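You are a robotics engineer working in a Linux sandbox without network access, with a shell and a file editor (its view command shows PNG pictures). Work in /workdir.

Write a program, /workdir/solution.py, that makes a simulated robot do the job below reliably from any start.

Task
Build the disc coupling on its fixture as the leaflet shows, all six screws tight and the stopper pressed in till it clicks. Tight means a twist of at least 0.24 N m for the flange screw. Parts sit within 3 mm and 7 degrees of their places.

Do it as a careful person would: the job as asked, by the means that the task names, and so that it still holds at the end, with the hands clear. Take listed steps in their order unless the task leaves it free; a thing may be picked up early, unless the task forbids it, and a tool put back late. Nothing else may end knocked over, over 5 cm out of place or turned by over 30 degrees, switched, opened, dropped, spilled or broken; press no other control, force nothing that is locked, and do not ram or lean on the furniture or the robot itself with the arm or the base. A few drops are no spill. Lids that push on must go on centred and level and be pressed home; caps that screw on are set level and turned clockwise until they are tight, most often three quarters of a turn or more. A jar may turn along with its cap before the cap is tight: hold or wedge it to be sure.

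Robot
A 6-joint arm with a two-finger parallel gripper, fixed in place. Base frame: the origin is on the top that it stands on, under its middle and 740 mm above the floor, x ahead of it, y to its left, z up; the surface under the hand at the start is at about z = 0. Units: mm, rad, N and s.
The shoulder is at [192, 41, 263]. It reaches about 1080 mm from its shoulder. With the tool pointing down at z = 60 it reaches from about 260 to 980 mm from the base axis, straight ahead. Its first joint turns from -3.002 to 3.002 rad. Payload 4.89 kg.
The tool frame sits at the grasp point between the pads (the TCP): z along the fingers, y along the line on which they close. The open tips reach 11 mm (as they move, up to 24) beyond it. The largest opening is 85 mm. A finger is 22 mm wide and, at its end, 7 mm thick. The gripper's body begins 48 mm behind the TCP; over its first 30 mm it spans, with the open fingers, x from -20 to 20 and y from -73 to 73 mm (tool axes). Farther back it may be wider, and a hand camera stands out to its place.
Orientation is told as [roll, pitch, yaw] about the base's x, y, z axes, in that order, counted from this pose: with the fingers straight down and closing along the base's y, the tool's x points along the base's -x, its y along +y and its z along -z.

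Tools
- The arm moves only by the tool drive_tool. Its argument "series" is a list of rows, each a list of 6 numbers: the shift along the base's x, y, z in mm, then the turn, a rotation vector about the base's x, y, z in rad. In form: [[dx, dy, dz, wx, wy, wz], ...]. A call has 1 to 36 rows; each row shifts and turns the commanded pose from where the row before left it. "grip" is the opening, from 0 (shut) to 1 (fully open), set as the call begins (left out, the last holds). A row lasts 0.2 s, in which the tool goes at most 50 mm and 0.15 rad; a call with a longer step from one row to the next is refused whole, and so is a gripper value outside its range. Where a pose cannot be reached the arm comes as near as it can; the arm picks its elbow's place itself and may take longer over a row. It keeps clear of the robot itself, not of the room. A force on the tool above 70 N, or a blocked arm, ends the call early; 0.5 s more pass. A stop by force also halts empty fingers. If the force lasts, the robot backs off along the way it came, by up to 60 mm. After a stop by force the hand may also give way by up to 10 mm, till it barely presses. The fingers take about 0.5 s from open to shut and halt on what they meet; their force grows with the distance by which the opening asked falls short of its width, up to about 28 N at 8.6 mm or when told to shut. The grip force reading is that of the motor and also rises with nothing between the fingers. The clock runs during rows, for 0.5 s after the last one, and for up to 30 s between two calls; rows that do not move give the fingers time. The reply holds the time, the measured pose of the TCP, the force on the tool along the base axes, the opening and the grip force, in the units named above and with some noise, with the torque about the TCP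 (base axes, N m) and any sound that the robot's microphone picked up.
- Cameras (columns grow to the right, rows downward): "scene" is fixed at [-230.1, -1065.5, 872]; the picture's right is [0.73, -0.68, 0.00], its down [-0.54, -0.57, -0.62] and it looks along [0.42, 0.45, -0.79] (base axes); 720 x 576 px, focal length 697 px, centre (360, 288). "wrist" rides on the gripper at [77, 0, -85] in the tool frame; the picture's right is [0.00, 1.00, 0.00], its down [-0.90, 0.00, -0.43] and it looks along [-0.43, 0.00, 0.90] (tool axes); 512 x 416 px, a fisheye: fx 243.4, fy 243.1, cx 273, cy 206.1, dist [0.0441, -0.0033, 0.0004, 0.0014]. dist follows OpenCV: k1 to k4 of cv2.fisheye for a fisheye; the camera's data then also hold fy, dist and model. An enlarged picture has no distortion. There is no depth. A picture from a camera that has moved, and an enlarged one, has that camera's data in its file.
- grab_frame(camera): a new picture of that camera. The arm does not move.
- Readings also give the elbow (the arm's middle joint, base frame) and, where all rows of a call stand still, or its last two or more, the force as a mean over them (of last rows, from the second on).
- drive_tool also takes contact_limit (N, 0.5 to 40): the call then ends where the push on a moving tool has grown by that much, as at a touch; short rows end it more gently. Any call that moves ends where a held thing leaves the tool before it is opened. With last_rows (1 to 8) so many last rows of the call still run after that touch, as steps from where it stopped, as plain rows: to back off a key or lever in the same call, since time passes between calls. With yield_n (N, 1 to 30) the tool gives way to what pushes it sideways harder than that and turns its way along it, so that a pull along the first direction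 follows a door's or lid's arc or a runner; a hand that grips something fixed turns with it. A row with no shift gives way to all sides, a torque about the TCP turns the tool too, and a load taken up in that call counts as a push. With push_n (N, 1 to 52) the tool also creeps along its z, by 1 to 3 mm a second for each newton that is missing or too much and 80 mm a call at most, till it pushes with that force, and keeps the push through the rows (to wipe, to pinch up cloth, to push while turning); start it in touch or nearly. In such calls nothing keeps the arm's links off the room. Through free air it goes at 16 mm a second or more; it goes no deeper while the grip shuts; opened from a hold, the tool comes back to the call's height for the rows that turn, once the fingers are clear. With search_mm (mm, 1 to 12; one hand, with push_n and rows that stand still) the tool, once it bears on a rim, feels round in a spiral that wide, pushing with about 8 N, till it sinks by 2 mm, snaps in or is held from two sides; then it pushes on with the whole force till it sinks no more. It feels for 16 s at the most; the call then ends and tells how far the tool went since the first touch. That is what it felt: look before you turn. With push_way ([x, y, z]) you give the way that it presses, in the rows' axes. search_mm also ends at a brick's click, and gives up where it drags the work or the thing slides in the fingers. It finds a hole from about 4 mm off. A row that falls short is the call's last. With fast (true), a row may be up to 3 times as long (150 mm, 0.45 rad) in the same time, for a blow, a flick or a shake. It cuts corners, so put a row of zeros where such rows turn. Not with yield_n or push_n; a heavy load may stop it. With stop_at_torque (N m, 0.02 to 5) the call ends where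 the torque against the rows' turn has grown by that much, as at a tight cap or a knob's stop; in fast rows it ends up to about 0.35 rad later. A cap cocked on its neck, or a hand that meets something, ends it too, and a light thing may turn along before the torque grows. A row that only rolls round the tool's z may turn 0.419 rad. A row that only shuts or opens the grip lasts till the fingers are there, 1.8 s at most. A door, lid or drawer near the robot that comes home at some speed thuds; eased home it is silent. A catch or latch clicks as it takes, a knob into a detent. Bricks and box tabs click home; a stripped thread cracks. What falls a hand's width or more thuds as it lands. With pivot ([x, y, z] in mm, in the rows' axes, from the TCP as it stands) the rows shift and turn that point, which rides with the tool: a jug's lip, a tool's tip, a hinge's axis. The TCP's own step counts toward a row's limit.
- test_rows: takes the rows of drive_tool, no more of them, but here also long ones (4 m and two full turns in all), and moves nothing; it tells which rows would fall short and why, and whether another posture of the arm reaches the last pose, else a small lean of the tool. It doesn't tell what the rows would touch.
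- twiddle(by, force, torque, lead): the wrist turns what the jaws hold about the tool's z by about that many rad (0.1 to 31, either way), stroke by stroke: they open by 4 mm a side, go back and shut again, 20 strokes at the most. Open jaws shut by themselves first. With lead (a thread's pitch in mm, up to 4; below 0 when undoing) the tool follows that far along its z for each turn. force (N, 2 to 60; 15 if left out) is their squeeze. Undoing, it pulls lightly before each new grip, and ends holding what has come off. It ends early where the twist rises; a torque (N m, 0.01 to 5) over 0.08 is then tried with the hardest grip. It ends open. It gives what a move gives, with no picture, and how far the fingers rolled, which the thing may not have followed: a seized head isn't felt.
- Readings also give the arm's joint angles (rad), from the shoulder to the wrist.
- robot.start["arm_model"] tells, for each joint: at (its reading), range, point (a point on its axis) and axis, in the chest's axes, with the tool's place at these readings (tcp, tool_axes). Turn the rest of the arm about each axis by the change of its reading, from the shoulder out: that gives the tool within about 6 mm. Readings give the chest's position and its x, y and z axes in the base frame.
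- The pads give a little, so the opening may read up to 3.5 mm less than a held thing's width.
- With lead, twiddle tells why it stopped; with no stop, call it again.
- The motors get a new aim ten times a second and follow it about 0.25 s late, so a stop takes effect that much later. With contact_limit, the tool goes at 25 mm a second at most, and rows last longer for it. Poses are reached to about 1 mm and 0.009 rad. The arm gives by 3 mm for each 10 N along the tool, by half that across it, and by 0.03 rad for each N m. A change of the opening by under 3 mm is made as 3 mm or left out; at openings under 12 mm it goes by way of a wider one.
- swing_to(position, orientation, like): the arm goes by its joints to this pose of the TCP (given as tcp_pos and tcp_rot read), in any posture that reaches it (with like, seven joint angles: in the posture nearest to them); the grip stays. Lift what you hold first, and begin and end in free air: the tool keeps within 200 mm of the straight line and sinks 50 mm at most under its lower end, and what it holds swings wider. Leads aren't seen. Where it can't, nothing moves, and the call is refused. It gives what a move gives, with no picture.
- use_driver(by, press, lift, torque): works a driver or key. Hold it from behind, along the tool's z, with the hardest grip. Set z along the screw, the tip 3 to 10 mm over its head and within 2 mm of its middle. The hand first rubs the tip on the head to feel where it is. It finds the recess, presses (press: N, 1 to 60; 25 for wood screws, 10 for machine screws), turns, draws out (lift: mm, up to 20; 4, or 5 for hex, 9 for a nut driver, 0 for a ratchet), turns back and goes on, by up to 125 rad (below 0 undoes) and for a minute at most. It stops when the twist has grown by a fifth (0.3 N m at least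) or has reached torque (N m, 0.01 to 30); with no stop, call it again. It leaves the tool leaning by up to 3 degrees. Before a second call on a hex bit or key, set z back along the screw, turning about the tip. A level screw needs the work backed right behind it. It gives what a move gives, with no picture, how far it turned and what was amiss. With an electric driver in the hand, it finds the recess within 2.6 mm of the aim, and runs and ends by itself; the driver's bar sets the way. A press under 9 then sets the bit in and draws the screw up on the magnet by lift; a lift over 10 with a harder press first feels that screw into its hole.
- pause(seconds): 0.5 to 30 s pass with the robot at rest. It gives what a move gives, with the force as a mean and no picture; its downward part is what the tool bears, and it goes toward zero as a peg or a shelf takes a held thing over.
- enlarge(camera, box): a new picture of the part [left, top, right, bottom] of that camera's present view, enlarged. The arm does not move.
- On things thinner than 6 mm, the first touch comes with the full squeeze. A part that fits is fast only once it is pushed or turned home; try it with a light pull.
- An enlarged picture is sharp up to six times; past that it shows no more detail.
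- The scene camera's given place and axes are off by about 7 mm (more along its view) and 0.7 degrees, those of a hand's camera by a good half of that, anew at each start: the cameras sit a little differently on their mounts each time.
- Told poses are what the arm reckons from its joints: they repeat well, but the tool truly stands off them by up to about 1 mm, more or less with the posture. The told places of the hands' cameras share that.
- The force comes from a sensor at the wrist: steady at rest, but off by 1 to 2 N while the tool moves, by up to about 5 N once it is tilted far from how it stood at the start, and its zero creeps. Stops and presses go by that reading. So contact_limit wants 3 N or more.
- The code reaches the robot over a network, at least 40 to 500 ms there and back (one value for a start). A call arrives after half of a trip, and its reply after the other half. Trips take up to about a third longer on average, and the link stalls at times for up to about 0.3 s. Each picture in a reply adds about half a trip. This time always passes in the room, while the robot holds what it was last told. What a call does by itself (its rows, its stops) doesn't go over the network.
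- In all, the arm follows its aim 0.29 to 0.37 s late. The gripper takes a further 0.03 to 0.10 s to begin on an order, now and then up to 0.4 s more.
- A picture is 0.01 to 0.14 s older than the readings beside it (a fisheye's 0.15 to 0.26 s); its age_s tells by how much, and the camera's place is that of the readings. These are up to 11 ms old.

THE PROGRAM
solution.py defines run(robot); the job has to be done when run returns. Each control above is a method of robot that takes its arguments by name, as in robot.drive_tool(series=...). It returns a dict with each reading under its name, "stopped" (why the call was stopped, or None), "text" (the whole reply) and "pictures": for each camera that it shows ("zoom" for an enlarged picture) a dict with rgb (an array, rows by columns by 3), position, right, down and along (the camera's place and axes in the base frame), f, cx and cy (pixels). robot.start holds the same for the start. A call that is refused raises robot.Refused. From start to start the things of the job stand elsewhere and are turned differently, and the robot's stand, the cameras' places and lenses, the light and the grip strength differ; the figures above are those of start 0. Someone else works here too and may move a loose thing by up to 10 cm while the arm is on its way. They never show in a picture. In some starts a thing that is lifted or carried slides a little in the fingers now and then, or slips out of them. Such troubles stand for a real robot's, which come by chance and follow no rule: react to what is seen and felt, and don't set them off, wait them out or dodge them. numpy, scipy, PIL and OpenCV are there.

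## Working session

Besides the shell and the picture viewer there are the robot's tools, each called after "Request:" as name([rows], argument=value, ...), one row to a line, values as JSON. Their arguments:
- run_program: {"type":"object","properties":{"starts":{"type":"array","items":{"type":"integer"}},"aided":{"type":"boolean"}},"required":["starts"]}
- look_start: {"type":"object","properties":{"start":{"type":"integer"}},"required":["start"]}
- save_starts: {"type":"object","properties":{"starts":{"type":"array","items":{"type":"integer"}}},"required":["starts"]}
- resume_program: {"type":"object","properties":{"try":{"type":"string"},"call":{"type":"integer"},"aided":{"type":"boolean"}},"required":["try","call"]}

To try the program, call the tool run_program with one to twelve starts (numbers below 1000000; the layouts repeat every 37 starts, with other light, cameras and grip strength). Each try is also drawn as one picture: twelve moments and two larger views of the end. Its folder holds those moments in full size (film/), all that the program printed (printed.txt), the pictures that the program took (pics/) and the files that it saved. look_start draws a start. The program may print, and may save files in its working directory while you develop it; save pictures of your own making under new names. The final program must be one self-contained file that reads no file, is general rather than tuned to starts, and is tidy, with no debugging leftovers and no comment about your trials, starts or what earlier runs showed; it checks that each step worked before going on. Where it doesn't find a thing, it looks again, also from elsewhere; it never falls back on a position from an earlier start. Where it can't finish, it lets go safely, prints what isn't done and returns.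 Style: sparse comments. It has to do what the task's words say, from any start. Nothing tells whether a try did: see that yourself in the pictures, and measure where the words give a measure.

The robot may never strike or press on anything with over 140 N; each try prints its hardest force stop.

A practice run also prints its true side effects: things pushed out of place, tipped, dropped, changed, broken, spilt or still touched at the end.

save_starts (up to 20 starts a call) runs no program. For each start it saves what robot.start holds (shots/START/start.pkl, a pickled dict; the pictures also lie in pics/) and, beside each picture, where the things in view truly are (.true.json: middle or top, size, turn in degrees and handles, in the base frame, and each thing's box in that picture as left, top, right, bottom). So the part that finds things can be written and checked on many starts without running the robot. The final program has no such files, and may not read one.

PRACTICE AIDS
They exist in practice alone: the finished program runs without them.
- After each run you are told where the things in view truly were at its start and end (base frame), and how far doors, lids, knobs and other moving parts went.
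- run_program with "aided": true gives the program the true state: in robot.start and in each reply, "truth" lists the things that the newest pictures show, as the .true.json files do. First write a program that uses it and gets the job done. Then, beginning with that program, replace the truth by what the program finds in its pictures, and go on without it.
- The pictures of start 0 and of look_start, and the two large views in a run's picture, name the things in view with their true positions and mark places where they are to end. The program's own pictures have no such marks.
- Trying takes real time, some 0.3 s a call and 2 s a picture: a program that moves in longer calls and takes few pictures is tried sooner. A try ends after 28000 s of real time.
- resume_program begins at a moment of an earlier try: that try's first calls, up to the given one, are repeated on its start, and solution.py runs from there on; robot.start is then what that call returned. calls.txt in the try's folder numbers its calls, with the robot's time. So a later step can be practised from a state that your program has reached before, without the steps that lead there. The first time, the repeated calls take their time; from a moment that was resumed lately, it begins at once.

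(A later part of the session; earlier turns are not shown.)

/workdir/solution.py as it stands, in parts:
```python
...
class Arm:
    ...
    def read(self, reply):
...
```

Request:
run_program(starts=[257,258,259,260,261,262,263,264,265,266,267,268])

```text
start 257: the program ran to its end; ended at 1546 s after 780 calls; force stops 0; side effects: none; picture: runs/033_start257/film.png
truly, at the start (base frame, mm): thick lobed hub middle [160.0, -407.0, 16.0], turned -43.0 degrees; flex disc middle [327.0, -514.0, 6.0], turned -116.0 degrees; thin lobed hub middle [338.0, -368.0, 16.0], turned 35.0 degrees; spacer bush middle [186.0, -632.0, 8.0], turned -135.0 degrees; spacer bush middle [141.0, -683.0, 8.0], turned -42.0 degrees; spacer bush middle [80.0, -666.0, 8.0], turned 99.0 degrees; spacer bush middle [471.0, -797.0, 8.0], turned -165.0 degrees; spacer bush middle [114.0, -597.0, 8.0], turned -30.0 degrees; spacer bush middle [121.0, -825.0, 8.0], turned 6.0 degrees; flange screw middle [38.0, -804.0, 7.0], turned -95.0 degrees; flange screw middle [214.0, -708.0, 7.0], turned 160.0 degrees; flange screw middle [126.0, -782.0, 7.0], turned 106.0 degrees; flange screw middle [199.0, -894.0, 7.0], turned -119.0 degrees; flange screw middle [377.0, -860.0, 7.0], turned 46.0 degrees; flange screw middle [412.0, -774.0, 7.0], turned -19.0 degrees; bore stopper middle [375.0, -604.0, 9.0], turned 24.0 degrees
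truly, at the end (base frame, mm): thick lobed hub middle [211.0, -550.0, 36.0], turned -92.0 degrees; flex disc middle [210.0, -551.0, 42.0], turned -93.0 degrees; thin lobed hub middle [211.0, -551.0, 74.0], turned -33.0 degrees; spacer bush middle [194.0, -520.0, 39.0], turned 177.0 degrees; flange screw middle [194.0, -520.0, 38.0], turned 100.0 degrees; flange screw middle [245.0, -551.0, 38.0], turned 158.0 degrees; flange screw middle [192.0, -580.0, 38.0], turned 154.0 degrees; flange screw middle [226.0, -582.0, 56.0], turned -59.0 degrees; flange screw middle [175.0, -549.0, 56.0], turned 154.0 degrees; flange screw middle [229.0, -521.0, 56.0], turned 47.0 degrees; bore stopper middle [210.0, -551.0, 91.0], turned 5.0 degrees; screw block middle [312.0, -705.0, 12.0], turned -90.0 degrees; red hex key middle [290.0, -842.0, 60.0], turned -76.0 degrees; leaflet middle [520.0, -504.0, 133.0], turned -91.0 degrees; key block middle [290.0, -840.0, 21.0], turned -90.0 degrees; rusty piston middle [300.0, -170.0, 63.0], turned -90.0 degrees
The coupling is built.

start 258: the program ran to its end; ended at 1524 s after 804 calls; force stops 0; side effects: none; picture: runs/033_start258/film.png
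truly, at the start (base frame, mm): thick lobed hub middle [253.0, -400.0, 16.0], turned -91.0 degrees; flex disc middle [395.0, -531.0, 6.0], turned -91.0 degrees; thin lobed hub middle [402.0, -358.0, 16.0], turned -45.0 degrees; spacer bush middle [213.0, -642.0, 8.0], turned 89.0 degrees; spacer bush middle [110.0, -492.0, 8.0], turned 83.0 degrees; spacer bush middle [282.0, -641.0, 8.0], turned 90.0 degrees; spacer bush middle [446.0, -708.0, 8.0], turned -133.0 degrees; spacer bush middle [193.0, -538.0, 8.0], turned 30.0 degrees; spacer bush middle [41.0, -810.0, 8.0], turned 7.0 degrees; flange screw middle [360.0, -862.0, 7.0], turned -135.0 degrees; flange screw middle [351.0, -571.0, 7.0], turned 90.0 degrees; flange screw middle [434.0, -763.0, 7.0], turned -114.0 degrees; flange screw middle [139.0, -566.0, 7.0], turned 169.0 degrees; flange screw middle [214.0, -473.0, 7.0], turned -3.0 degrees; flange screw middle [66.0, -621.0, 7.0], turned 155.0 degrees; bore stopper middle [152.0, -665.0, 9.0], turned 44.0 degrees
truly, at the end (base frame, mm): thick lobed hub middle [261.0, -550.0, 36.0], turned -92.0 degrees; flex disc middle [260.0, -551.0, 42.0], turned -93.0 degrees; thin lobed hub middle [260.0, -551.0, 74.0], turned -33.0 degrees; flange screw middle [225.0, -549.0, 56.0], turned -179.0 degrees; flange screw middle [242.0, -580.0, 38.0], turned -162.0 degrees; flange screw middle [276.0, -582.0, 56.0], turned -41.0 degrees; flange screw middle [295.0, -551.0, 38.0], turned 170.0 degrees; flange screw middle [279.0, -522.0, 56.0], turned 39.0 degrees; flange screw middle [243.0, -520.0, 38.0], turned 114.0 degrees; bore stopper middle [260.0, -552.0, 92.0], turned 56.0 degrees; screw block middle [362.0, -705.0, 12.0], turned -90.0 degrees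; leaflet middle [579.0, -580.0, 133.0], turned -90.0 degrees; red hex key middle [220.0, -889.0, 60.0], turned -81.0 degrees; key block middle [221.0, -888.0, 21.0], turned -94.0 degrees
fitting a thick hub: the thick hub is not where it was
The coupling is built.

start 259: the program ran to its end; ended at 1521 s after 844 calls; force stops 0; side effects: none; picture: runs/033_start259/film.png
truly, at the start (base frame, mm): thick lobed hub middle [116.0, -492.0, 16.0], turned -115.0 degrees; flex disc middle [394.0, -613.0, 6.0], turned -89.0 degrees; thin lobed hub middle [322.0, -387.0, 16.0], turned 75.0 degrees; spacer bush middle [248.0, -815.0, 8.0], turned -18.0 degrees; spacer bush middle [129.0, -809.0, 8.0], turned -124.0 degrees; spacer bush middle [245.0, -535.0, 8.0], turned -100.0 degrees; spacer bush middle [273.0, -750.0, 8.0], turned -147.0 degrees; spacer bush middle [428.0, -951.0, 8.0], turned -162.0 degrees; spacer bush middle [159.0, -764.0, 8.0], turned 65.0 degrees; flange screw middle [433.0, -712.0, 7.0], turned 110.0 degrees; flange screw middle [212.0, -816.0, 7.0], turned -21.0 degrees; flange screw middle [314.0, -615.0, 11.0], turned -62.0 degrees; flange screw middle [153.0, -682.0, 7.0], turned 123.0 degrees; flange screw middle [287.0, -951.0, 7.0], turned -26.0 degrees; flange screw middle [212.0, -745.0, 7.0], turned -116.0 degrees; bore stopper middle [90.0, -865.0, 9.0], turned -16.0 degrees
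truly, at the end (base frame, mm): thick lobed hub middle [261.0, -650.0, 36.0], turned -92.0 degrees; flex disc middle [260.0, -650.0, 42.0], turned -92.0 degrees; thin lobed hub middle [259.0, -650.0, 74.0], turned 88.0 degrees; flange screw middle [295.0, -651.0, 38.0], turned 66.0 degrees; flange screw middle [225.0, -649.0, 56.0], turned 96.0 degrees; flange screw middle [244.0, -620.0, 38.0], turned 58.0 degrees; flange screw middle [242.0, -680.0, 38.0], turned -92.0 degrees; flange screw middle [279.0, -621.0, 56.0], turned 18.0 degrees; flange screw middle [277.0, -681.0, 56.0], turned -36.0 degrees; bore stopper middle [260.0, -650.0, 91.0], turned -2.0 degrees; screw block middle [361.0, -805.0, 12.0], turned -90.0 degrees; red hex key middle [341.0, -938.0, 60.0], turned -76.0 degrees; leaflet middle [563.0, -683.0, 133.0], turned -88.0 degrees; key block middle [340.0, -940.0, 21.0], turned -90.0 degrees; rusty piston middle [350.0, -270.0, 63.0], turned -90.0 degrees
fitting a screw: the screw slipped from the fingers
The coupling is built.

start 260: the program ran to its end; ended at 1811 s after 858 calls; force stops 0; side effects: none; picture: runs/033_start260/film.png
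truly, at the start (base frame, mm): thick lobed hub middle [258.0, -470.0, 16.0], turned -11.0 degrees; flex disc middle [392.0, -571.0, 6.0], turned 44.0 degrees; thin lobed hub middle [389.0, -426.0, 16.0], turned 60.0 degrees; spacer bush middle [172.0, -874.0, 8.0], turned 5.0 degrees; spacer bush middle [153.0, -577.0, 8.0], turned -24.0 degrees; spacer bush middle [494.0, -891.0, 8.0], turned 162.0 degrees; spacer bush middle [253.0, -925.0, 8.0], turned 150.0 degrees; spacer bush middle [201.0, -832.0, 8.0], turned 85.0 degrees; spacer bush middle [100.0, -918.0, 8.0], turned 107.0 degrees; flange screw middle [162.0, -526.0, 7.0], turned -65.0 degrees; flange screw middle [175.0, -712.0, 7.0], turned -176.0 degrees; flange screw middle [329.0, -843.0, 7.0], turned -148.0 degrees; flange screw middle [229.0, -719.0, 7.0], turned -100.0 degrees; flange screw middle [145.0, -642.0, 7.0], turned 77.0 degrees; flange screw middle [63.0, -695.0, 7.0], turned -131.0 degrees; bore stopper middle [282.0, -765.0, 9.0], turned 84.0 degrees
truly, at the end (base frame, mm): thick lobed hub middle [260.0, -600.0, 36.0], turned 28.0 degrees; flex disc middle [260.0, -601.0, 42.0], turned 28.0 degrees; thin lobed hub middle [259.0, -601.0, 74.0], turned 87.0 degrees; spacer bush middle [225.0, -600.0, 53.0], turned 57.0 degrees; spacer bush middle [244.0, -570.0, 39.0], turned -26.0 degrees; flange screw middle [225.0, -599.0, 56.0], turned 119.0 degrees; flange screw middle [276.0, -632.0, 56.0], turned -89.0 degrees; flange screw middle [278.0, -571.0, 56.0], turned 85.0 degrees; flange screw middle [295.0, -601.0, 38.0], turned -168.0 degrees; flange screw middle [242.0, -630.0, 38.0], turned -115.0 degrees; flange screw middle [244.0, -570.0, 38.0], turned 149.0 degrees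; bore stopper middle [259.0, -601.0, 92.0], turned 66.0 degrees; screw block middle [362.0, -754.0, 12.0], turned -90.0 degrees; leaflet middle [579.0, -630.0, 133.0], turned -90.0 degrees; red hex key middle [327.0, -927.0, 60.0], turned -86.0 degrees; key block middle [326.0, -925.0, 21.0], turned -100.0 degrees
fitting a bush: the bush is not where it was
The coupling is built.

start 261: the program ran to its end; ended at 1626 s after 831 calls; force stops 0; side effects: none; picture: runs/033_start261/film.png
truly, at the start (base frame, mm): thick lobed hub middle [226.0, -382.0, 16.0], turned -142.0 degrees; flex disc middle [372.0, -579.0, 6.0], turned -105.0 degrees; thin lobed hub middle [376.0, -458.0, 16.0], turned -92.0 degrees; spacer bush middle [109.0, -701.0, 8.0], turned 131.0 degrees; spacer bush middle [435.0, -846.0, 8.0], turned -20.0 degrees; spacer bush middle [206.0, -752.0, 8.0], turned -103.0 degrees; spacer bush middle [207.0, -511.0, 8.0], turned -64.0 degrees; spacer bush middle [142.0, -837.0, 8.0], turned 153.0 degrees; spacer bush middle [226.0, -681.0, 8.0], turned 24.0 degrees; flange screw middle [63.0, -841.0, 7.0], turned -166.0 degrees; flange screw middle [353.0, -856.0, 7.0], turned -30.0 degrees; flange screw middle [14.0, -827.0, 7.0], turned 162.0 degrees; flange screw middle [150.0, -557.0, 7.0], turned 20.0 degrees; flange screw middle [233.0, -807.0, 7.0], turned -48.0 degrees; flange screw middle [60.0, -910.0, 7.0], turned -163.0 degrees; bore stopper middle [174.0, -674.0, 9.0], turned -148.0 degrees
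truly, at the end (base frame, mm): thick lobed hub middle [261.0, -600.0, 36.0], turned -92.0 degrees; flex disc middle [261.0, -601.0, 42.0], turned -93.0 degrees; thin lobed hub middle [261.0, -601.0, 74.0], turned -153.0 degrees; spacer bush middle [244.0, -570.0, 39.0], turned -150.0 degrees; spacer bush middle [226.0, -599.0, 53.0], turned 172.0 degrees; flange screw middle [295.0, -601.0, 38.0], turned -85.0 degrees; flange screw middle [280.0, -571.0, 56.0], turned 25.0 degrees; flange screw middle [226.0, -599.0, 56.0], turned -155.0 degrees; flange screw middle [242.0, -630.0, 38.0], turned -158.0 degrees; flange screw middle [244.0, -570.0, 38.0], turned 79.0 degrees; flange screw middle [277.0, -632.0, 56.0], turned -43.0 degrees; bore stopper middle [261.0, -601.0, 91.0], turned -136.0 degrees; screw block middle [363.0, -755.0, 12.0], turned -90.0 degrees; leaflet middle [567.0, -620.0, 133.0], turned -89.0 degrees; red hex key middle [318.0, -946.0, 60.0], turned -106.0 degrees; key block middle [319.0, -945.0, 21.0], turned -113.0 degrees
fitting a bush: the bush slipped from the fingers
The coupling is built.

start 262: the program ran to its end; ended at 1747 s after 826 calls; force stops 0; side effects: none; picture: runs/033_start262/film.png
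truly, at the start (base frame, mm): thick lobed hub middle [339.0, -228.0, 16.0], turned 112.0 degrees; flex disc middle [637.0, -122.0, 6.0], turned -62.0 degrees; thin lobed hub middle [508.0, -72.0, 16.0], turned -47.0 degrees; spacer bush middle [843.0, -377.0, 8.0], turned -1.0 degrees; spacer bush middle [789.0, -177.0, 8.0], turned 132.0 degrees; spacer bush middle [719.0, -199.0, 8.0], turned -68.0 degrees; spacer bush middle [592.0, -396.0, 8.0], turned -99.0 degrees; spacer bush middle [718.0, -351.0, 8.0], turned -121.0 degrees; spacer bush middle [673.0, -216.0, 8.0], turned -138.0 degrees; flange screw middle [491.0, -183.0, 7.0], turned 136.0 degrees; flange screw middle [776.0, -580.0, 7.0], turned -83.0 degrees; flange screw middle [509.0, -313.0, 7.0], turned 99.0 degrees; flange screw middle [782.0, -398.0, 7.0], turned -75.0 degrees; flange screw middle [540.0, -407.0, 7.0], turned -65.0 degrees; flange screw middle [925.0, -315.0, 7.0], turned -85.0 degrees; bore stopper middle [480.0, -273.0, 9.0], turned 57.0 degrees
truly, at the end (base frame, mm): thick lobed hub middle [608.0, -240.0, 36.0], turned 74.0 degrees; flex disc middle [609.0, -241.0, 42.0], turned -46.0 degrees; thin lobed hub middle [610.0, -242.0, 74.0], turned -106.0 degrees; spacer bush middle [575.0, -231.0, 39.0], turned 101.0 degrees; flange screw middle [617.0, -274.0, 38.0], turned -46.0 degrees; flange screw middle [584.0, -265.0, 56.0], turned -135.0 degrees; flange screw middle [575.0, -231.0, 38.0], turned 131.0 degrees; flange screw middle [600.0, -207.0, 56.0], turned 71.0 degrees; flange screw middle [634.0, -216.0, 38.0], turned 4.0 degrees; flange screw middle [642.0, -251.0, 56.0], turned 27.0 degrees; bore stopper middle [609.0, -241.0, 91.0], turned 61.0 degrees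; screw block middle [790.0, -278.0, 12.0], turned -45.0 degrees; leaflet middle [855.0, -36.0, 133.0], turned -45.0 degrees; red hex key middle [869.0, -457.0, 60.0], turned -58.0 degrees; key block middle [869.0, -455.0, 21.0], turned -45.0 degrees; stop sleeve middle [318.0, -7.0, 10.0], turned -45.0 degrees
fitting a stopper: the stopper is not where it was
The coupling is built.

start 263: the program ran to its end; ended at 1904 s after 880 calls; force stops 0; side effects: none; picture: runs/033_start263/film.png
truly, at the start (base frame, mm): thick lobed hub middle [174.0, -445.0, 16.0], turned -86.0 degrees; flex disc middle [299.0, -545.0, 6.0], turned -157.0 degrees; thin lobed hub middle [379.0, -396.0, 16.0], turned 100.0 degrees; spacer bush middle [43.0, -905.0, 8.0], turned -114.0 degrees; spacer bush middle [78.0, -717.0, 8.0], turned 139.0 degrees; spacer bush middle [102.0, -595.0, 8.0], turned -40.0 degrees; spacer bush middle [8.0, -700.0, 8.0], turned -41.0 degrees; spacer bush middle [93.0, -865.0, 8.0], turned -180.0 degrees; spacer bush middle [155.0, -738.0, 8.0], turned 173.0 degrees; flange screw middle [36.0, -624.0, 7.0], turned -51.0 degrees; flange screw middle [307.0, -650.0, 7.0], turned -51.0 degrees; flange screw middle [164.0, -553.0, 7.0], turned 38.0 degrees; flange screw middle [286.0, -426.0, 7.0], turned -36.0 degrees; flange screw middle [180.0, -795.0, 7.0], turned -75.0 degrees; flange screw middle [285.0, -703.0, 7.0], turned -5.0 degrees; bore stopper middle [203.0, -861.0, 9.0], turned -116.0 degrees
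truly, at the end (base frame, mm): thick lobed hub middle [211.0, -650.0, 36.0], turned -92.0 degrees; flex disc middle [210.0, -651.0, 42.0], turned 148.0 degrees; thin lobed hub middle [209.0, -650.0, 74.0], turned 87.0 degrees; spacer bush middle [193.0, -620.0, 39.0], turned -131.0 degrees; spacer bush middle [228.0, -621.0, 53.0], turned -14.0 degrees; flange screw middle [226.0, -682.0, 56.0], turned -66.0 degrees; flange screw middle [245.0, -651.0, 38.0], turned -13.0 degrees; flange screw middle [192.0, -680.0, 38.0], turned 51.0 degrees; flange screw middle [228.0, -621.0, 56.0], turned 64.0 degrees; flange screw middle [194.0, -620.0, 38.0], turned 80.0 degrees; flange screw middle [175.0, -649.0, 56.0], turned 159.0 degrees; bore stopper middle [209.0, -651.0, 91.0], turned -118.0 degrees; screw block middle [312.0, -805.0, 12.0], turned -90.0 degrees; leaflet middle [529.0, -680.0, 133.0], turned -90.0 degrees; red hex key middle [372.0, -931.0, 60.0], turned -105.0 degrees; key block middle [372.0, -929.0, 21.0], turned -119.0 degrees
fitting a bush: the bush slipped from the fingers
The coupling is built.

start 264: the program ran to its end; ended at 1806 s after 841 calls; force stops 0; side effects: none; picture: runs/033_start264/film.png
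truly, at the start (base frame, mm): thick lobed hub middle [139.0, -321.0, 16.0], turned -57.0 degrees; flex disc middle [391.0, -525.0, 6.0], turned -84.0 degrees; thin lobed hub middle [357.0, -315.0, 16.0], turned -42.0 degrees; spacer bush middle [164.0, -579.0, 8.0], turned 0.0 degrees; spacer bush middle [423.0, -816.0, 8.0], turned 171.0 degrees; spacer bush middle [103.0, -555.0, 8.0], turned -149.0 degrees; spacer bush middle [443.0, -749.0, 8.0], turned 150.0 degrees; spacer bush middle [245.0, -391.0, 8.0], turned -122.0 degrees; spacer bush middle [170.0, -840.0, 8.0], turned -142.0 degrees; flange screw middle [230.0, -439.0, 7.0], turned 79.0 degrees; flange screw middle [49.0, -667.0, 7.0], turned 143.0 degrees; flange screw middle [238.0, -824.0, 7.0], turned -166.0 degrees; flange screw middle [397.0, -431.0, 7.0], turned -130.0 degrees; flange screw middle [423.0, -685.0, 7.0], turned -178.0 degrees; flange screw middle [178.0, -656.0, 7.0], turned 96.0 degrees; bore stopper middle [199.0, -729.0, 9.0], turned -12.0 degrees
truly, at the end (base frame, mm): thick lobed hub middle [261.0, -550.0, 36.0], turned -92.0 degrees; flex disc middle [261.0, -551.0, 42.0], turned -92.0 degrees; thin lobed hub middle [261.0, -551.0, 74.0], turned -32.0 degrees; spacer bush middle [242.0, -581.0, 39.0], turned -17.0 degrees; spacer bush middle [225.0, -550.0, 53.0], turned 118.0 degrees; flange screw middle [277.0, -582.0, 56.0], turned -63.0 degrees; flange screw middle [244.0, -520.0, 38.0], turned 148.0 degrees; flange screw middle [226.0, -550.0, 56.0], turned 152.0 degrees; flange screw middle [295.0, -551.0, 38.0], turned 155.0 degrees; flange screw middle [279.0, -521.0, 56.0], turned 63.0 degrees; flange screw middle [242.0, -580.0, 38.0], turned -161.0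 degrees; bore stopper middle [260.0, -552.0, 92.0], turned 1.0 degrees; screw block middle [362.0, -704.0, 12.0], turned -90.0 degrees; leaflet middle [579.0, -580.0, 133.0], turned -90.0 degrees; red hex key middle [318.0, -890.0, 60.0], turned -102.0 degrees; key block middle [319.0, -890.0, 21.0], turned -116.0 degrees
The coupling is built.

start 265: the program ran to its end; ended at 1470 s after 802 calls; force stops 0; side effects: none; picture: runs/033_start265/film.png
truly, at the start (base frame, mm): thick lobed hub middle [142.0, -374.0, 16.0], turned -5.0 degrees; flex disc middle [331.0, -508.0, 6.0], turned -163.0 degrees; thin lobed hub middle [242.0, -257.0, 16.0], turned -174.0 degrees; spacer bush middle [402.0, -642.0, 8.0], turned 175.0 degrees; spacer bush middle [162.0, -775.0, 8.0], turned 72.0 degrees; spacer bush middle [199.0, -576.0, 8.0], turned -104.0 degrees; spacer bush middle [153.0, -669.0, 8.0], turned -92.0 degrees; spacer bush middle [236.0, -720.0, 8.0], turned 43.0 degrees; spacer bush middle [130.0, -820.0, 8.0], turned 94.0 degrees; flange screw middle [369.0, -400.0, 7.0], turned -50.0 degrees; flange screw middle [282.0, -387.0, 7.0], turned -48.0 degrees; flange screw middle [407.0, -786.0, 7.0], turned 64.0 degrees; flange screw middle [109.0, -723.0, 7.0], turned 75.0 degrees; flange screw middle [252.0, -868.0, 7.0], turned -168.0 degrees; flange screw middle [115.0, -562.0, 7.0], turned -95.0 degrees; bore stopper middle [25.0, -610.0, 9.0], turned 169.0 degrees
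truly, at the end (base frame, mm): thick lobed hub middle [210.0, -500.0, 36.0], turned 28.0 degrees; flex disc middle [211.0, -501.0, 42.0], turned 148.0 degrees; thin lobed hub middle [211.0, -502.0, 74.0], turned -153.0 degrees; flange screw middle [245.0, -501.0, 38.0], turned -164.0 degrees; flange screw middle [176.0, -499.0, 56.0], turned -163.0 degrees; flange screw middle [227.0, -532.0, 56.0], turned -65.0 degrees; flange screw middle [194.0, -470.0, 38.0], turned 41.0 degrees; flange screw middle [229.0, -471.0, 56.0], turned 63.0 degrees; flange screw middle [192.0, -530.0, 38.0], turned -125.0 degrees; bore stopper middle [211.0, -501.0, 92.0], turned -178.0 degrees; screw block middle [312.0, -655.0, 12.0], turned -90.0 degrees; red hex key middle [292.0, -788.0, 60.0], turned -86.0 degrees; leaflet middle [529.0, -530.0, 133.0], turned -90.0 degrees; key block middle [291.0, -786.0, 21.0], turned -99.0 degrees; rusty piston middle [300.0, -120.0, 63.0], turned -90.0 degrees
fitting a bush: the bush is not where it was
The coupling is built.

start 266: the program ran to its end; ended at 1690 s after 878 calls; force stops 0; side effects: none; picture: runs/033_start266/film.png
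truly, at the start (base frame, mm): thick lobed hub middle [416.0, -292.0, 16.0], turned -152.0 degrees; flex disc middle [760.0, -267.0, 6.0], turned -50.0 degrees; thin lobed hub middle [608.0, -114.0, 16.0], turned 148.0 degrees; spacer bush middle [754.0, -529.0, 8.0], turned -10.0 degrees; spacer bush middle [806.0, -555.0, 8.0], turned 111.0 degrees; spacer bush middle [595.0, -345.0, 8.0], turned -47.0 degrees; spacer bush middle [655.0, -458.0, 8.0], turned 103.0 degrees; spacer bush middle [802.0, -722.0, 8.0], turned 93.0 degrees; spacer bush middle [703.0, -716.0, 8.0], turned 38.0 degrees; flange screw middle [822.0, -334.0, 7.0], turned -36.0 degrees; flange screw middle [779.0, -400.0, 7.0], turned -32.0 degrees; flange screw middle [962.0, -401.0, 7.0], turned -36.0 degrees; flange screw middle [572.0, -265.0, 7.0], turned 21.0 degrees; flange screw middle [546.0, -467.0, 7.0], turned -69.0 degrees; flange screw middle [910.0, -355.0, 7.0], turned 60.0 degrees; bore stopper middle [637.0, -619.0, 9.0], turned -164.0 degrees
truly, at the end (base frame, mm): thick lobed hub middle [679.0, -383.0, 36.0], turned -167.0 degrees; flex disc middle [679.0, -383.0, 42.0], turned -47.0 degrees; thin lobed hub middle [679.0, -383.0, 74.0], turned 132.0 degrees; spacer bush middle [646.0, -372.0, 39.0], turned 55.0 degrees; spacer bush middle [653.0, -406.0, 53.0], turned 162.0 degrees; flange screw middle [671.0, -348.0, 56.0], turned 147.0 degrees; flange screw middle [713.0, -393.0, 56.0], turned -59.0 degrees; flange screw middle [705.0, -358.0, 38.0], turned 6.0 degrees; flange screw middle [687.0, -416.0, 38.0], turned 80.0 degrees; flange screw middle [646.0, -372.0, 38.0], turned 126.0 degrees; flange screw middle [653.0, -406.0, 56.0], turned -179.0 degrees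; bore stopper middle [680.0, -382.0, 92.0], turned -152.0 degrees; screw block middle [860.0, -419.0, 12.0], turned -45.0 degrees; red hex key middle [910.0, -574.0, 60.0], turned -10.0 degrees; leaflet middle [930.0, -191.0, 133.0], turned -45.0 degrees; key block middle [910.0, -574.0, 21.0], turned -24.0 degrees
fitting a bush: the bush slipped from the fingers
The coupling is built.

start 267: the program ran to its end; ended at 1431 s after 789 calls; force stops 0; side effects: none; picture: runs/033_start267/film.png
truly, at the start (base frame, mm): thick lobed hub middle [153.0, -469.0, 16.0], turned -159.0 degrees; flex disc middle [377.0, -598.0, 6.0], turned 180.0 degrees; thin lobed hub middle [321.0, -395.0, 16.0], turned -118.0 degrees; spacer bush middle [383.0, -772.0, 8.0], turned 74.0 degrees; spacer bush middle [277.0, -631.0, 8.0], turned -85.0 degrees; spacer bush middle [148.0, -633.0, 8.0], turned 141.0 degrees; spacer bush middle [146.0, -684.0, 8.0], turned 175.0 degrees; spacer bush middle [42.0, -823.0, 8.0], turned -59.0 degrees; spacer bush middle [386.0, -694.0, 8.0], turned 31.0 degrees; flange screw middle [-1.0, -751.0, 7.0], turned 87.0 degrees; flange screw middle [78.0, -642.0, 7.0], turned -163.0 degrees; flange screw middle [155.0, -842.0, 7.0], turned -34.0 degrees; flange screw middle [167.0, -928.0, 7.0], turned -125.0 degrees; flange screw middle [222.0, -724.0, 7.0], turned -3.0 degrees; flange screw middle [58.0, -933.0, 7.0], turned -71.0 degrees; bore stopper middle [90.0, -720.0, 9.0], turned -111.0 degrees
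truly, at the end (base frame, mm): thick lobed hub middle [210.0, -601.0, 36.0], turned 148.0 degrees; flex disc middle [210.0, -601.0, 42.0], turned 148.0 degrees; thin lobed hub middle [210.0, -601.0, 74.0], turned -152.0 degrees; flange screw middle [194.0, -570.0, 38.0], turned 147.0 degrees; flange screw middle [192.0, -630.0, 38.0], turned -138.0 degrees; flange screw middle [229.0, -571.0, 56.0], turned 50.0 degrees; flange screw middle [175.0, -599.0, 56.0], turned -152.0 degrees; flange screw middle [227.0, -632.0, 56.0], turned -21.0 degrees; flange screw middle [245.0, -601.0, 38.0], turned -17.0 degrees; bore stopper middle [210.0, -601.0, 91.0], turned -98.0 degrees; screw block middle [312.0, -754.0, 12.0], turned -90.0 degrees; red hex key middle [299.0, -886.0, 60.0], turned -46.0 degrees; leaflet middle [529.0, -630.0, 133.0], turned -90.0 degrees; key block middle [299.0, -885.0, 21.0], turned -60.0 degrees; stop sleeve middle [170.0, -230.0, 10.0], turned -90.0 degrees; rusty piston middle [300.0, -220.0, 63.0], turned -90.0 degrees
fitting a screw: there is no room for the fingers at the screw
The coupling is built.

start 268: the program ran to its end; ended at 1850 s after 898 calls; force stops 0; side effects: none; picture: runs/033_start268/film.png
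truly, at the start (base frame, mm): thick lobed hub middle [191.0, -444.0, 16.0], turned -40.0 degrees; flex disc middle [391.0, -526.0, 6.0], turned -84.0 degrees; thin lobed hub middle [320.0, -351.0, 16.0], turned -89.0 degrees; spacer bush middle [57.0, -735.0, 8.0], turned -5.0 degrees; spacer bush middle [416.0, -613.0, 8.0], turned -65.0 degrees; spacer bush middle [215.0, -843.0, 8.0], turned 14.0 degrees; spacer bush middle [177.0, -615.0, 8.0], turned 110.0 degrees; spacer bush middle [384.0, -868.0, 8.0], turned 139.0 degrees; spacer bush middle [85.0, -878.0, 8.0], turned -31.0 degrees; flange screw middle [288.0, -456.0, 7.0], turned -175.0 degrees; flange screw middle [303.0, -780.0, 7.0], turned 92.0 degrees; flange screw middle [345.0, -872.0, 7.0], turned -73.0 degrees; flange screw middle [322.0, -546.0, 7.0], turned 19.0 degrees; flange screw middle [233.0, -732.0, 7.0], turned 60.0 degrees; flange screw middle [134.0, -704.0, 7.0], turned -88.0 degrees; bore stopper middle [112.0, -606.0, 9.0], turned -126.0 degrees
truly, at the end (base frame, mm): thick lobed hub middle [261.0, -600.0, 36.0], turned -92.0 degrees; flex disc middle [261.0, -601.0, 42.0], turned -92.0 degrees; thin lobed hub middle [261.0, -602.0, 74.0], turned -153.0 degrees; spacer bush middle [244.0, -570.0, 39.0], turned -18.0 degrees; flange screw middle [244.0, -569.0, 38.0], turned 148.0 degrees; flange screw middle [277.0, -632.0, 56.0], turned -57.0 degrees; flange screw middle [279.0, -571.0, 56.0], turned 26.0 degrees; flange screw middle [226.0, -599.0, 56.0], turned 65.0 degrees; flange screw middle [295.0, -601.0, 38.0], turned 109.0 degrees; flange screw middle [242.0, -630.0, 38.0], turned -161.0 degrees; bore stopper middle [261.0, -601.0, 92.0], turned -117.0 degrees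; screw block middle [362.0, -760.0, 12.0], turned -92.0 degrees; leaflet middle [579.0, -630.0, 133.0], turned -90.0 degrees; red hex key middle [326.0, -937.0, 60.0], turned 122.0 degrees; key block middle [327.0, -938.0, 21.0], turned -65.0 degrees; rusty piston middle [350.0, -220.0, 63.0], turned -90.0 degrees
fitting a screw: the screw slipped from the fingers
fitting a screw: the screw slipped from the fingers
fitting a screw: the screw slipped from the fingers
The coupling is built.
```

```bash
cd /workdir && wc -l solution.py && python -c "import ast;ast.parse(open('solution.py').read());print('ok')" && ls runs | tail -15 && ls runs/033_start268 && grep -nE "open\(|pickle|truth|np\.load|imwrite|\.save\(" solution.py | head; grep -n "#" solution.py | head -60
```

```text
2515 solution.py
ok
032_start249
032_start250
032_start251
033_start257
033_start258
033_start259
033_start260
033_start261
033_start262
033_start263
033_start264
033_start265
033_start266
033_start267
033_start268
calls.txt
film
film.png
pics
printed.txt
solution.py
14:# Colour classes; 0 stands for unseen.
18:# ---------------------------------------------------------------- geometry
98:# ---------------------------------------------------------------- shapes
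254:# ---------------------------------------------------------------- the kit
445:# ---------------------------------------------------------------- the hand
504:# ---------------------------------------------------------------- pictures and model fitting
506:# How far, in pixels, each round of a fit looks for an edge.
753:# ---------------------------------------------------------------- the arm
895:# ---------------------------------------------------------------- finding things
934:# For each kind: colours, their level, a ring that shows them, a ring that does not, the turn that repeats it.
944:# How a small part lies on its side: the tilt of its axis, and a point on the axis with its height.
1002:        # Its flanks mirror the mat, all but the side that faces the camera.
1016:        # It is evenly bright, where a sleeve of the same colour has a dark bore.
1304:# ---------------------------------------------------------------- planning
1309:# For each kind: its width in the jaws and their opening, the grasp's place on its axis,
1310:# the least and the greatest depth of that place in the pads, and how far the tips may sink below it.
1635:# ---------------------------------------------------------------- looking, taking and putting
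1638:# The search starts where the scene camera's axis is this high over the table.
1641:# A part is carried gently, since it rolls on at that pace if it drops.
1643:# How far above its place each part first meets what it goes on to.
1705:    # Moving
1743:    # Looking over the table
1889:    # Looking closely
1940:            # A small part that was found at the same place once more is tried with the fingers.
1965:    # Taking and putting
2009:            # Out from under the handle.
2109:# ---------------------------------------------------------------- the job
2115:# How far above its place a part may stop and yet be in.
2140:    # Parts
2286:    # The key
2351:    # Screws
2442:    # The stopper
2458:    # The whole
```

View /workdir/runs/033_start268/film.png

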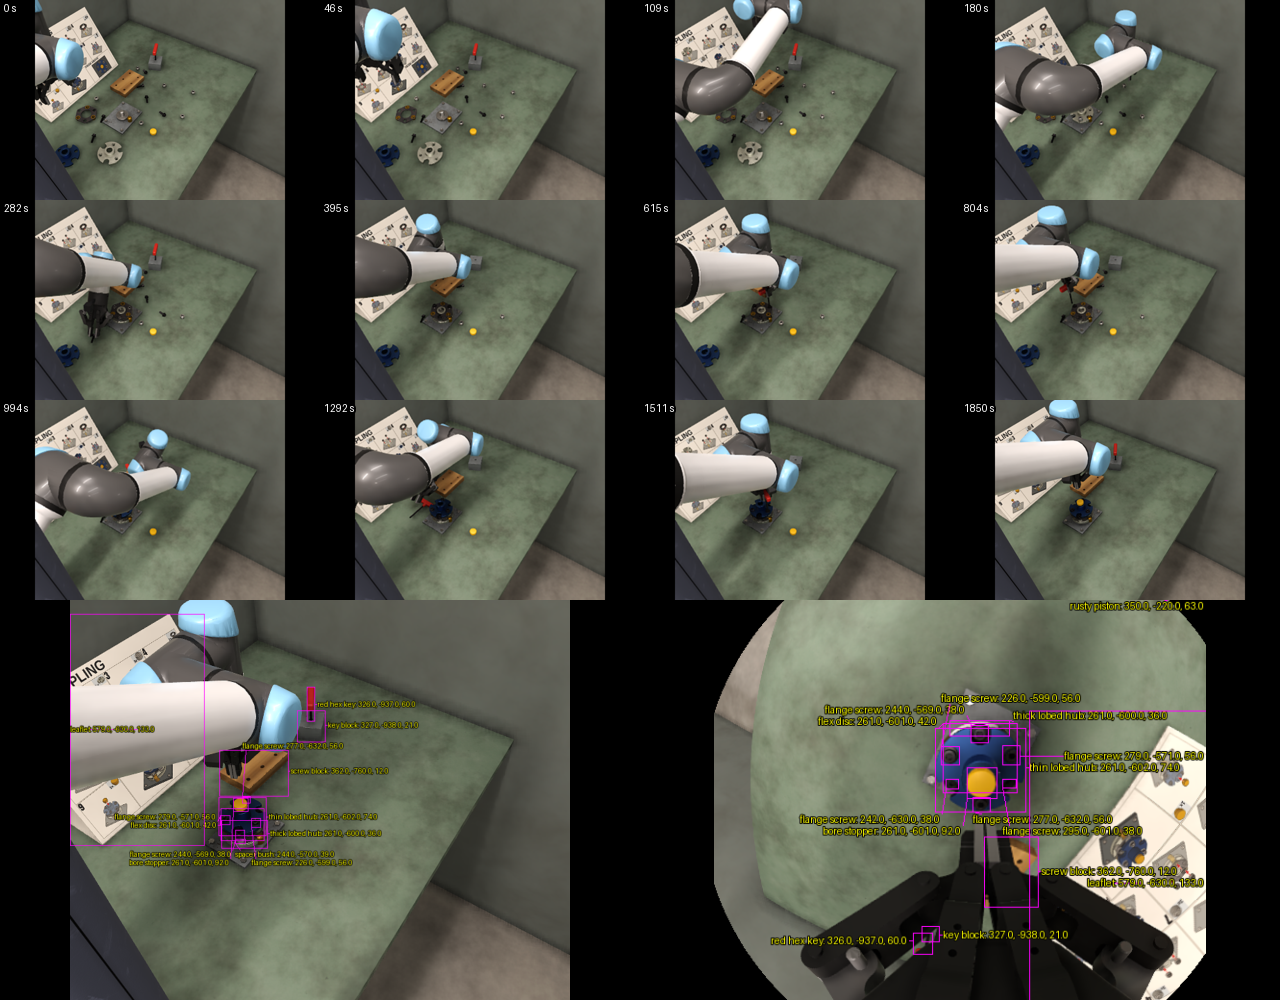

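```bash
cd /workdir && cmp solution.py runs/033_start268/solution.py && echo same; for s in 257 258 259 260 261 262 263 264 265 266 267 268; do echo "== $s"; cat runs/033_start$s/printed.txt; done; sed -n 2280,2515p solution.py
```

```text
same
== 257
The coupling is built.
== 258
fitting a thick hub: the thick hub is not where it was
The coupling is built.
== 259
fitting a screw: the screw slipped from the fingers
The coupling is built.
== 260
fitting a bush: the bush is not where it was
The coupling is built.
== 261
fitting a bush: the bush slipped from the fingers
The coupling is built.
== 262
fitting a stopper: the stopper is not where it was
The coupling is built.
== 263
fitting a bush: the bush slipped from the fingers
The coupling is built.
== 264
The coupling is built.
== 265
fitting a bush: the bush is not where it was
The coupling is built.
== 266
fitting a bush: the bush slipped from the fingers
The coupling is built.
== 267
fitting a screw: there is no room for the fingers at the screw
The coupling is built.
== 268
fitting a screw: the screw slipped from the fingers
fitting a screw: the screw slipped from the fingers
fitting a screw: the screw slipped from the fingers
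The coupling is built.
        screws = [self.fit('screw', base, any_way(seat, (12, 14.5, 17)), z + LOOSE_SCREW)
                  for seat in seats]
        for screw, seat in zip(screws, seats):
            self.persist(lambda: self.stroke(screw, base, seat), 'tightening a screw', 24)
            self.tight.append(screw)

    # The key

    def straight_grip(self, key):
        """The best grip from straight behind, or None."""
        rated = [(self.room.grip_cost(key, grip), grip) for grip in grips(key)
                 if is_straight(inv(grip.tool) @ key.T, 0.05)]
        rated = [(cost + 0.25 * abs(roll - self.arm.roll), grip) for (cost, roll), grip in rated if cost < BLOCKED]
        return min(rated, key=lambda r: r[0])[1] if rated else None

    def rack_stands(self, key):
        """Poses in the rack's empty holes from which the key can be taken from straight behind."""
        holes = [p for p in carry(self.one('rack').T, RACK_HOLES)
                 if all(t.kind in ('rack', 'key') for t in beside(p + UP * 12, self.things, 22))]
        poses = [flat(p[0], p[1], KEY_REST, a) for p in sorted(holes, key=lambda p: norm(p - FIRST_AXIS))[:4]
                 for a in TURNS[::2]]
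        was, stands = key.T, []
        for key.T in poses:
            stands += [key.T] * (self.straight_grip(key) is not None)
        key.T = was
        return stands

    def holder_stands(self):
        x, y, _ = self.one('holder').middle
        return [flat(x, y, KEY_REST, self.key_yaw + a) for a in (0, 0.12, -0.12, 0.24, -0.24)]

    def move_key(self, home):
        """Stands the key in the holder if that is asked for and can be reached, else in the rack."""
        key, rack = self.one('key'), self.one('rack')
        spare = self.rack_stands(key)
        stands = [(self.one('holder'), self.holder_stands()),
                  (rack, self.room.handy(key, spare, self.holder_stands(), 12))] if home else []
        stands.append((rack, spare))
        if self.held is None:
            plans = (self.room.plan([key], targets, self.arm.roll, makeshift=True) for _, targets in stands if targets)
            plan = next((plan for plan in plans if plan.thing), None)
            if plan:
                self.take(key, plan.grip)
            elif not self.set_aside(key, spare):
                self.room.daring = min(self.room.daring + 0.8, 2.4)
                raise Mishap('the hand cannot get at the key', key.middle)
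        if self.held:
            self.check_hold()
            for base, targets in (stand for stand in stands for _ in range(2)):
                target = self.choose_place(targets)
                if target is not None and self.insert(base, target, base.shape.hi[2] - KEY_REST, 4.0):
                    self.let_go(55)
                    return self.look(key)
            self.set_down(spare)

    def key_is_in(self, *kinds):
        return self.key_stand(self.one('key'))[0] in self.loose(*kinds)

    def stow_key(self, *kinds):
        self.persist(lambda: self.key_is_in(*kinds) or self.move_key('holder' in kinds), 'putting the key away')

    def fetch_key(self):
        """One step towards holding the key along the hand's axis; True once it is."""
        key = self.one('key')
        grip = None if self.held else self.straight_grip(key)
        if grip:
            self.take(key, grip)
        elif not (self.held and is_straight(self.hold)):
            self.move_key(False)
        return self.held is key

    # Screws

    def key_pose(self, tip, roll):
        """The tool's pose that stands the key upright with its tip at a point and the last joint at roll."""
        R = upright_tool(tip, 0.0)[:3, :3]
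        for _ in range(2):
            R = swing(R @ self.hold[:3, 2], UP) @ R
            T = frame(tip - R @ self.hold[:3, 3], R)
            R = turn(-UP * (roll - solve_arm(T)[0][5])) @ R
        return frame(tip - R @ self.hold[:3, 3], R)

    def key_turned(self, by):
        return self.arm.aim @ rolled(self.hold, -by) @ inv(self.hold)

    @property
    def tip(self):
        return carry(self.arm.T, self.hold[:3, 3])

    def sight_screw(self, screw, base, seat):
        """Holds the key over the screw and finds both from there; False if the key has slid too far."""
        pose = self.key_pose(carry(base.T, seat + UP * (HEAD_TOP + 18)), FIRST_ROLL)
        self.go(shifted(pose, -8 * pose[:3, 0]))
        if not self.check_hold() or not is_straight(self.hold):
            return False
        T, score = self.refit(base, [0.7, 0.7, 0.1, 1e-3, 1e-3, 0.02])
        hole = carry(T if score > 0.3 else base.T, seat)
        screw.T = frame([hole[0], hole[1], screw.T[2, 3]])
        T, score = self.refit(screw, [0.6, 0.6, 0.1, 1e-4, 1e-4, 1e-4])
        if score > 0.35 and norm((T - screw.T)[:2, 3]) < 1.6:
            screw.T[:2, 3] = T[:2, 3]
        return True

    def stroke(self, screw, base, seat):
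        """Turns the screw as far as the wrist goes; True once it is tight."""
        if not (self.fetch_key() and self.sight_screw(screw, base, seat)):
            return False
        arm, top = self.arm, carry(base.T, seat)[2] + HEAD_TOP
        axis, zero = screw.T[:3, 3] * [1, 1, 0], np.r_[arm.force, arm.torque]
        arm.follow([self.key_pose(axis + UP * (top + LOOSE_SCREW + 4), FIRST_ROLL)], step=8, rest=2, free=True)
        arm.follow([self.key_pose(axis + UP * (top - 8), FIRST_ROLL)], step=1.5, contact_limit=4)
        self.mind_load()
        head = np.clip(self.tip[2], screw.T[2, 3] + HEAD_TOP, top + LOOSE_SCREW + 1)
        twist = self.wrench(zero[5]) if self.run_down(axis, head, top, zero[5]) else None
        screw.T[2, 3] = (max(head - (arm.roll - FIRST_ROLL) * LEAD, top) if twist is None else top) - HEAD_TOP
        slack = self.draw_key(top + 18, zero)
        arm.run([rolled(arm.aim, a) for a in np.linspace(0, FIRST_ROLL - arm.roll, 15)[1:]], free=True)
        return twist is not None and twist - max(slack, zero[5]) > TWIST - 0.025

    def run_down(self, axis, head, top, zero):
        """Turns with a light press, feeling round for the recess; True when the twist rises with the key in it."""
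        arm = self.arm
        for wobble in (0.0, 1.0, 1.8):
            if self.tip[2] < top - 8.5:
                return False
            tip, roll = carry(arm.aim, self.hold[:3, 3]), solve_arm(arm.aim)[0][5]
            sunk = self.tip[2] < head - 3.5
            tip[:2] = tip[:2] if sunk else axis[:2]
            poses = [self.key_pose(tip + (not sunk) * wobble * np.sin(np.pi * k / 18) * heading(k * TAU / 6),
                                   roll + 0.098 * k) for k in range(1, 19)]
            if not arm.run(poses, push_n=8, stop_at_torque=0.1) or arm.torque[2] - zero > 0.08:
                for back in (0.0, -0.1):
                    arm.run([self.key_turned(back)] * 5, push_n=8)
                    self.mind_load()
                    if self.tip[2] < top - 2.5:
                        return True
                break
        return False

    def wrench(self, zero):
        """Turns in small steps until two readings in a row show enough twist; gives their mean."""
        arm, twists = self.arm, [zero, self.arm.torque[2]]
        while min(twists[-2:]) < zero + TWIST and len(twists) < 20 and arm.roll < 2.95:
            by = np.clip((zero + TWIST + 0.02 - twists[-1]) / 2.0, 0.012, 0.1)
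            arm.follow([self.key_turned(by)], twist=0.05, rest=2)
            twists.append(arm.torque[2])
        return np.mean(twists[-2:])

    def draw_key(self, level, zero):
        """Eases the twist and draws the key out without lifting the work; gives the torque's reading at rest."""
        arm = self.arm
        ease = max(arm.torque[2] - zero[5], 0) / 6.5
        for back in (ease + 0.09, 0.05, -0.1, 0.14, -0.09):
            arm.follow([shifted(self.key_turned(-back), UP * 0.35 * (arm.force[2] - zero[2]))], twist=0.05, rest=1)
            arm.follow([shifted(arm.aim, UP * 7.5)], step=2, rest=3)
            if arm.force[2] - zero[2] > -2.6:
                break
            arm.follow([shifted(arm.aim, UP * -7.5)], step=2, rest=2)
        slack = arm.torque[2]
        self.rise(max(level - self.tip[2], 3), step=8)
        return (slack + arm.torque[2]) / 2

    # The stopper

    def press(self, stopper, home):
        """Presses the stopper in with the shut finger tips."""
        arm = self.arm
        tool = upright_tool(home + UP * (18 + tip_reach(0)), yaw_of(arm.aim @ frame([0, 0, 0], DOWN)))
        self.go(shifted(tool, UP * 16), 0)
        arm.follow([shifted(tool, UP * -3)], step=1.5, contact_limit=4)
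        for force in (20, 34, 48):
            if not arm.clicked:
                arm.run([arm.aim] * 12, push_n=force)
        self.rise(55, step=8)
        stopper.T = frame(home)
        T, score = self.refit(stopper, [0.5, 0.5, 2, 0.03, 0.03, 1e-3])
        return arm.clicked or score > 0.5 and abs(T[2, 3] - home[2]) < 0.7

    # The whole

    def build(self):
        self.persist(lambda: self.room or self.survey() or True, 'looking over the table', 2)
        fixture = self.things[0]
        self.key_yaw = self.persist(lambda: [yaw_of(self.one('key').T)], 'finding the key')[0]
        thick = self.fit('thick hub', fixture, three_ways(20))
        self.fit_bushes(thick, (1, 3, 5), 11)
        disc = self.fit('disc', thick, three_ways(15.5))
        self.fit_screws(disc, 12)
        self.stow_key('holder', 'rack')
        self.fit_bushes(disc, (0, 2, 4), 9)
        thin = self.fit('thin hub', disc, three_ways(22, TAU / 6))
        self.fit_screws(thin, 8)
        self.stow_key('holder')
        self.arm.clicked = False
        stopper = self.fit('stopper', thin, any_way(UP * 24))
        self.persist(lambda: self.press(stopper, carry(thin.T, UP * 24)), 'pressing the stopper in', 3)
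        self.stow_key('holder')

    def empty_hand(self):
        with suppress(Trouble, Mishap):
            if self.held:
                self.set_down()
        if self.held:
            self.arm.follow([shifted(self.arm.aim, UP * -self.arm.T[2, 3])], step=4, contact_limit=5)
            self.let_go()

    def give_up(self):
        """Puts down what is still held, and the key back if that can be done."""
        if self.held and self.held.kind != 'key':
            self.empty_hand()
        try:
            if self.key_yaw is not None:
                self.stow_key('holder')
        except Exception:
            print('Not done: the key is not back in its holder')
            self.empty_hand()

    def report(self):
        for kind in ENTRY:
            short = KIT[kind] - sum(t.kind == kind for t in self.built)
            if short:
                print('Not done: %d x %s not fitted' % (short, kind))
        if len(self.tight) < 6:
            print('Not done: %d screws not tight' % (6 - len(self.tight)))


def run(robot):
    job = Job(robot)
    try:
        job.build()
        print('The coupling is built.')
    except Exception as trouble:
        print('Not done: %s' % trouble)
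        job.report()
        job.give_up()
    job.rise(max(200 - job.arm.T[2, 3], 0))
```

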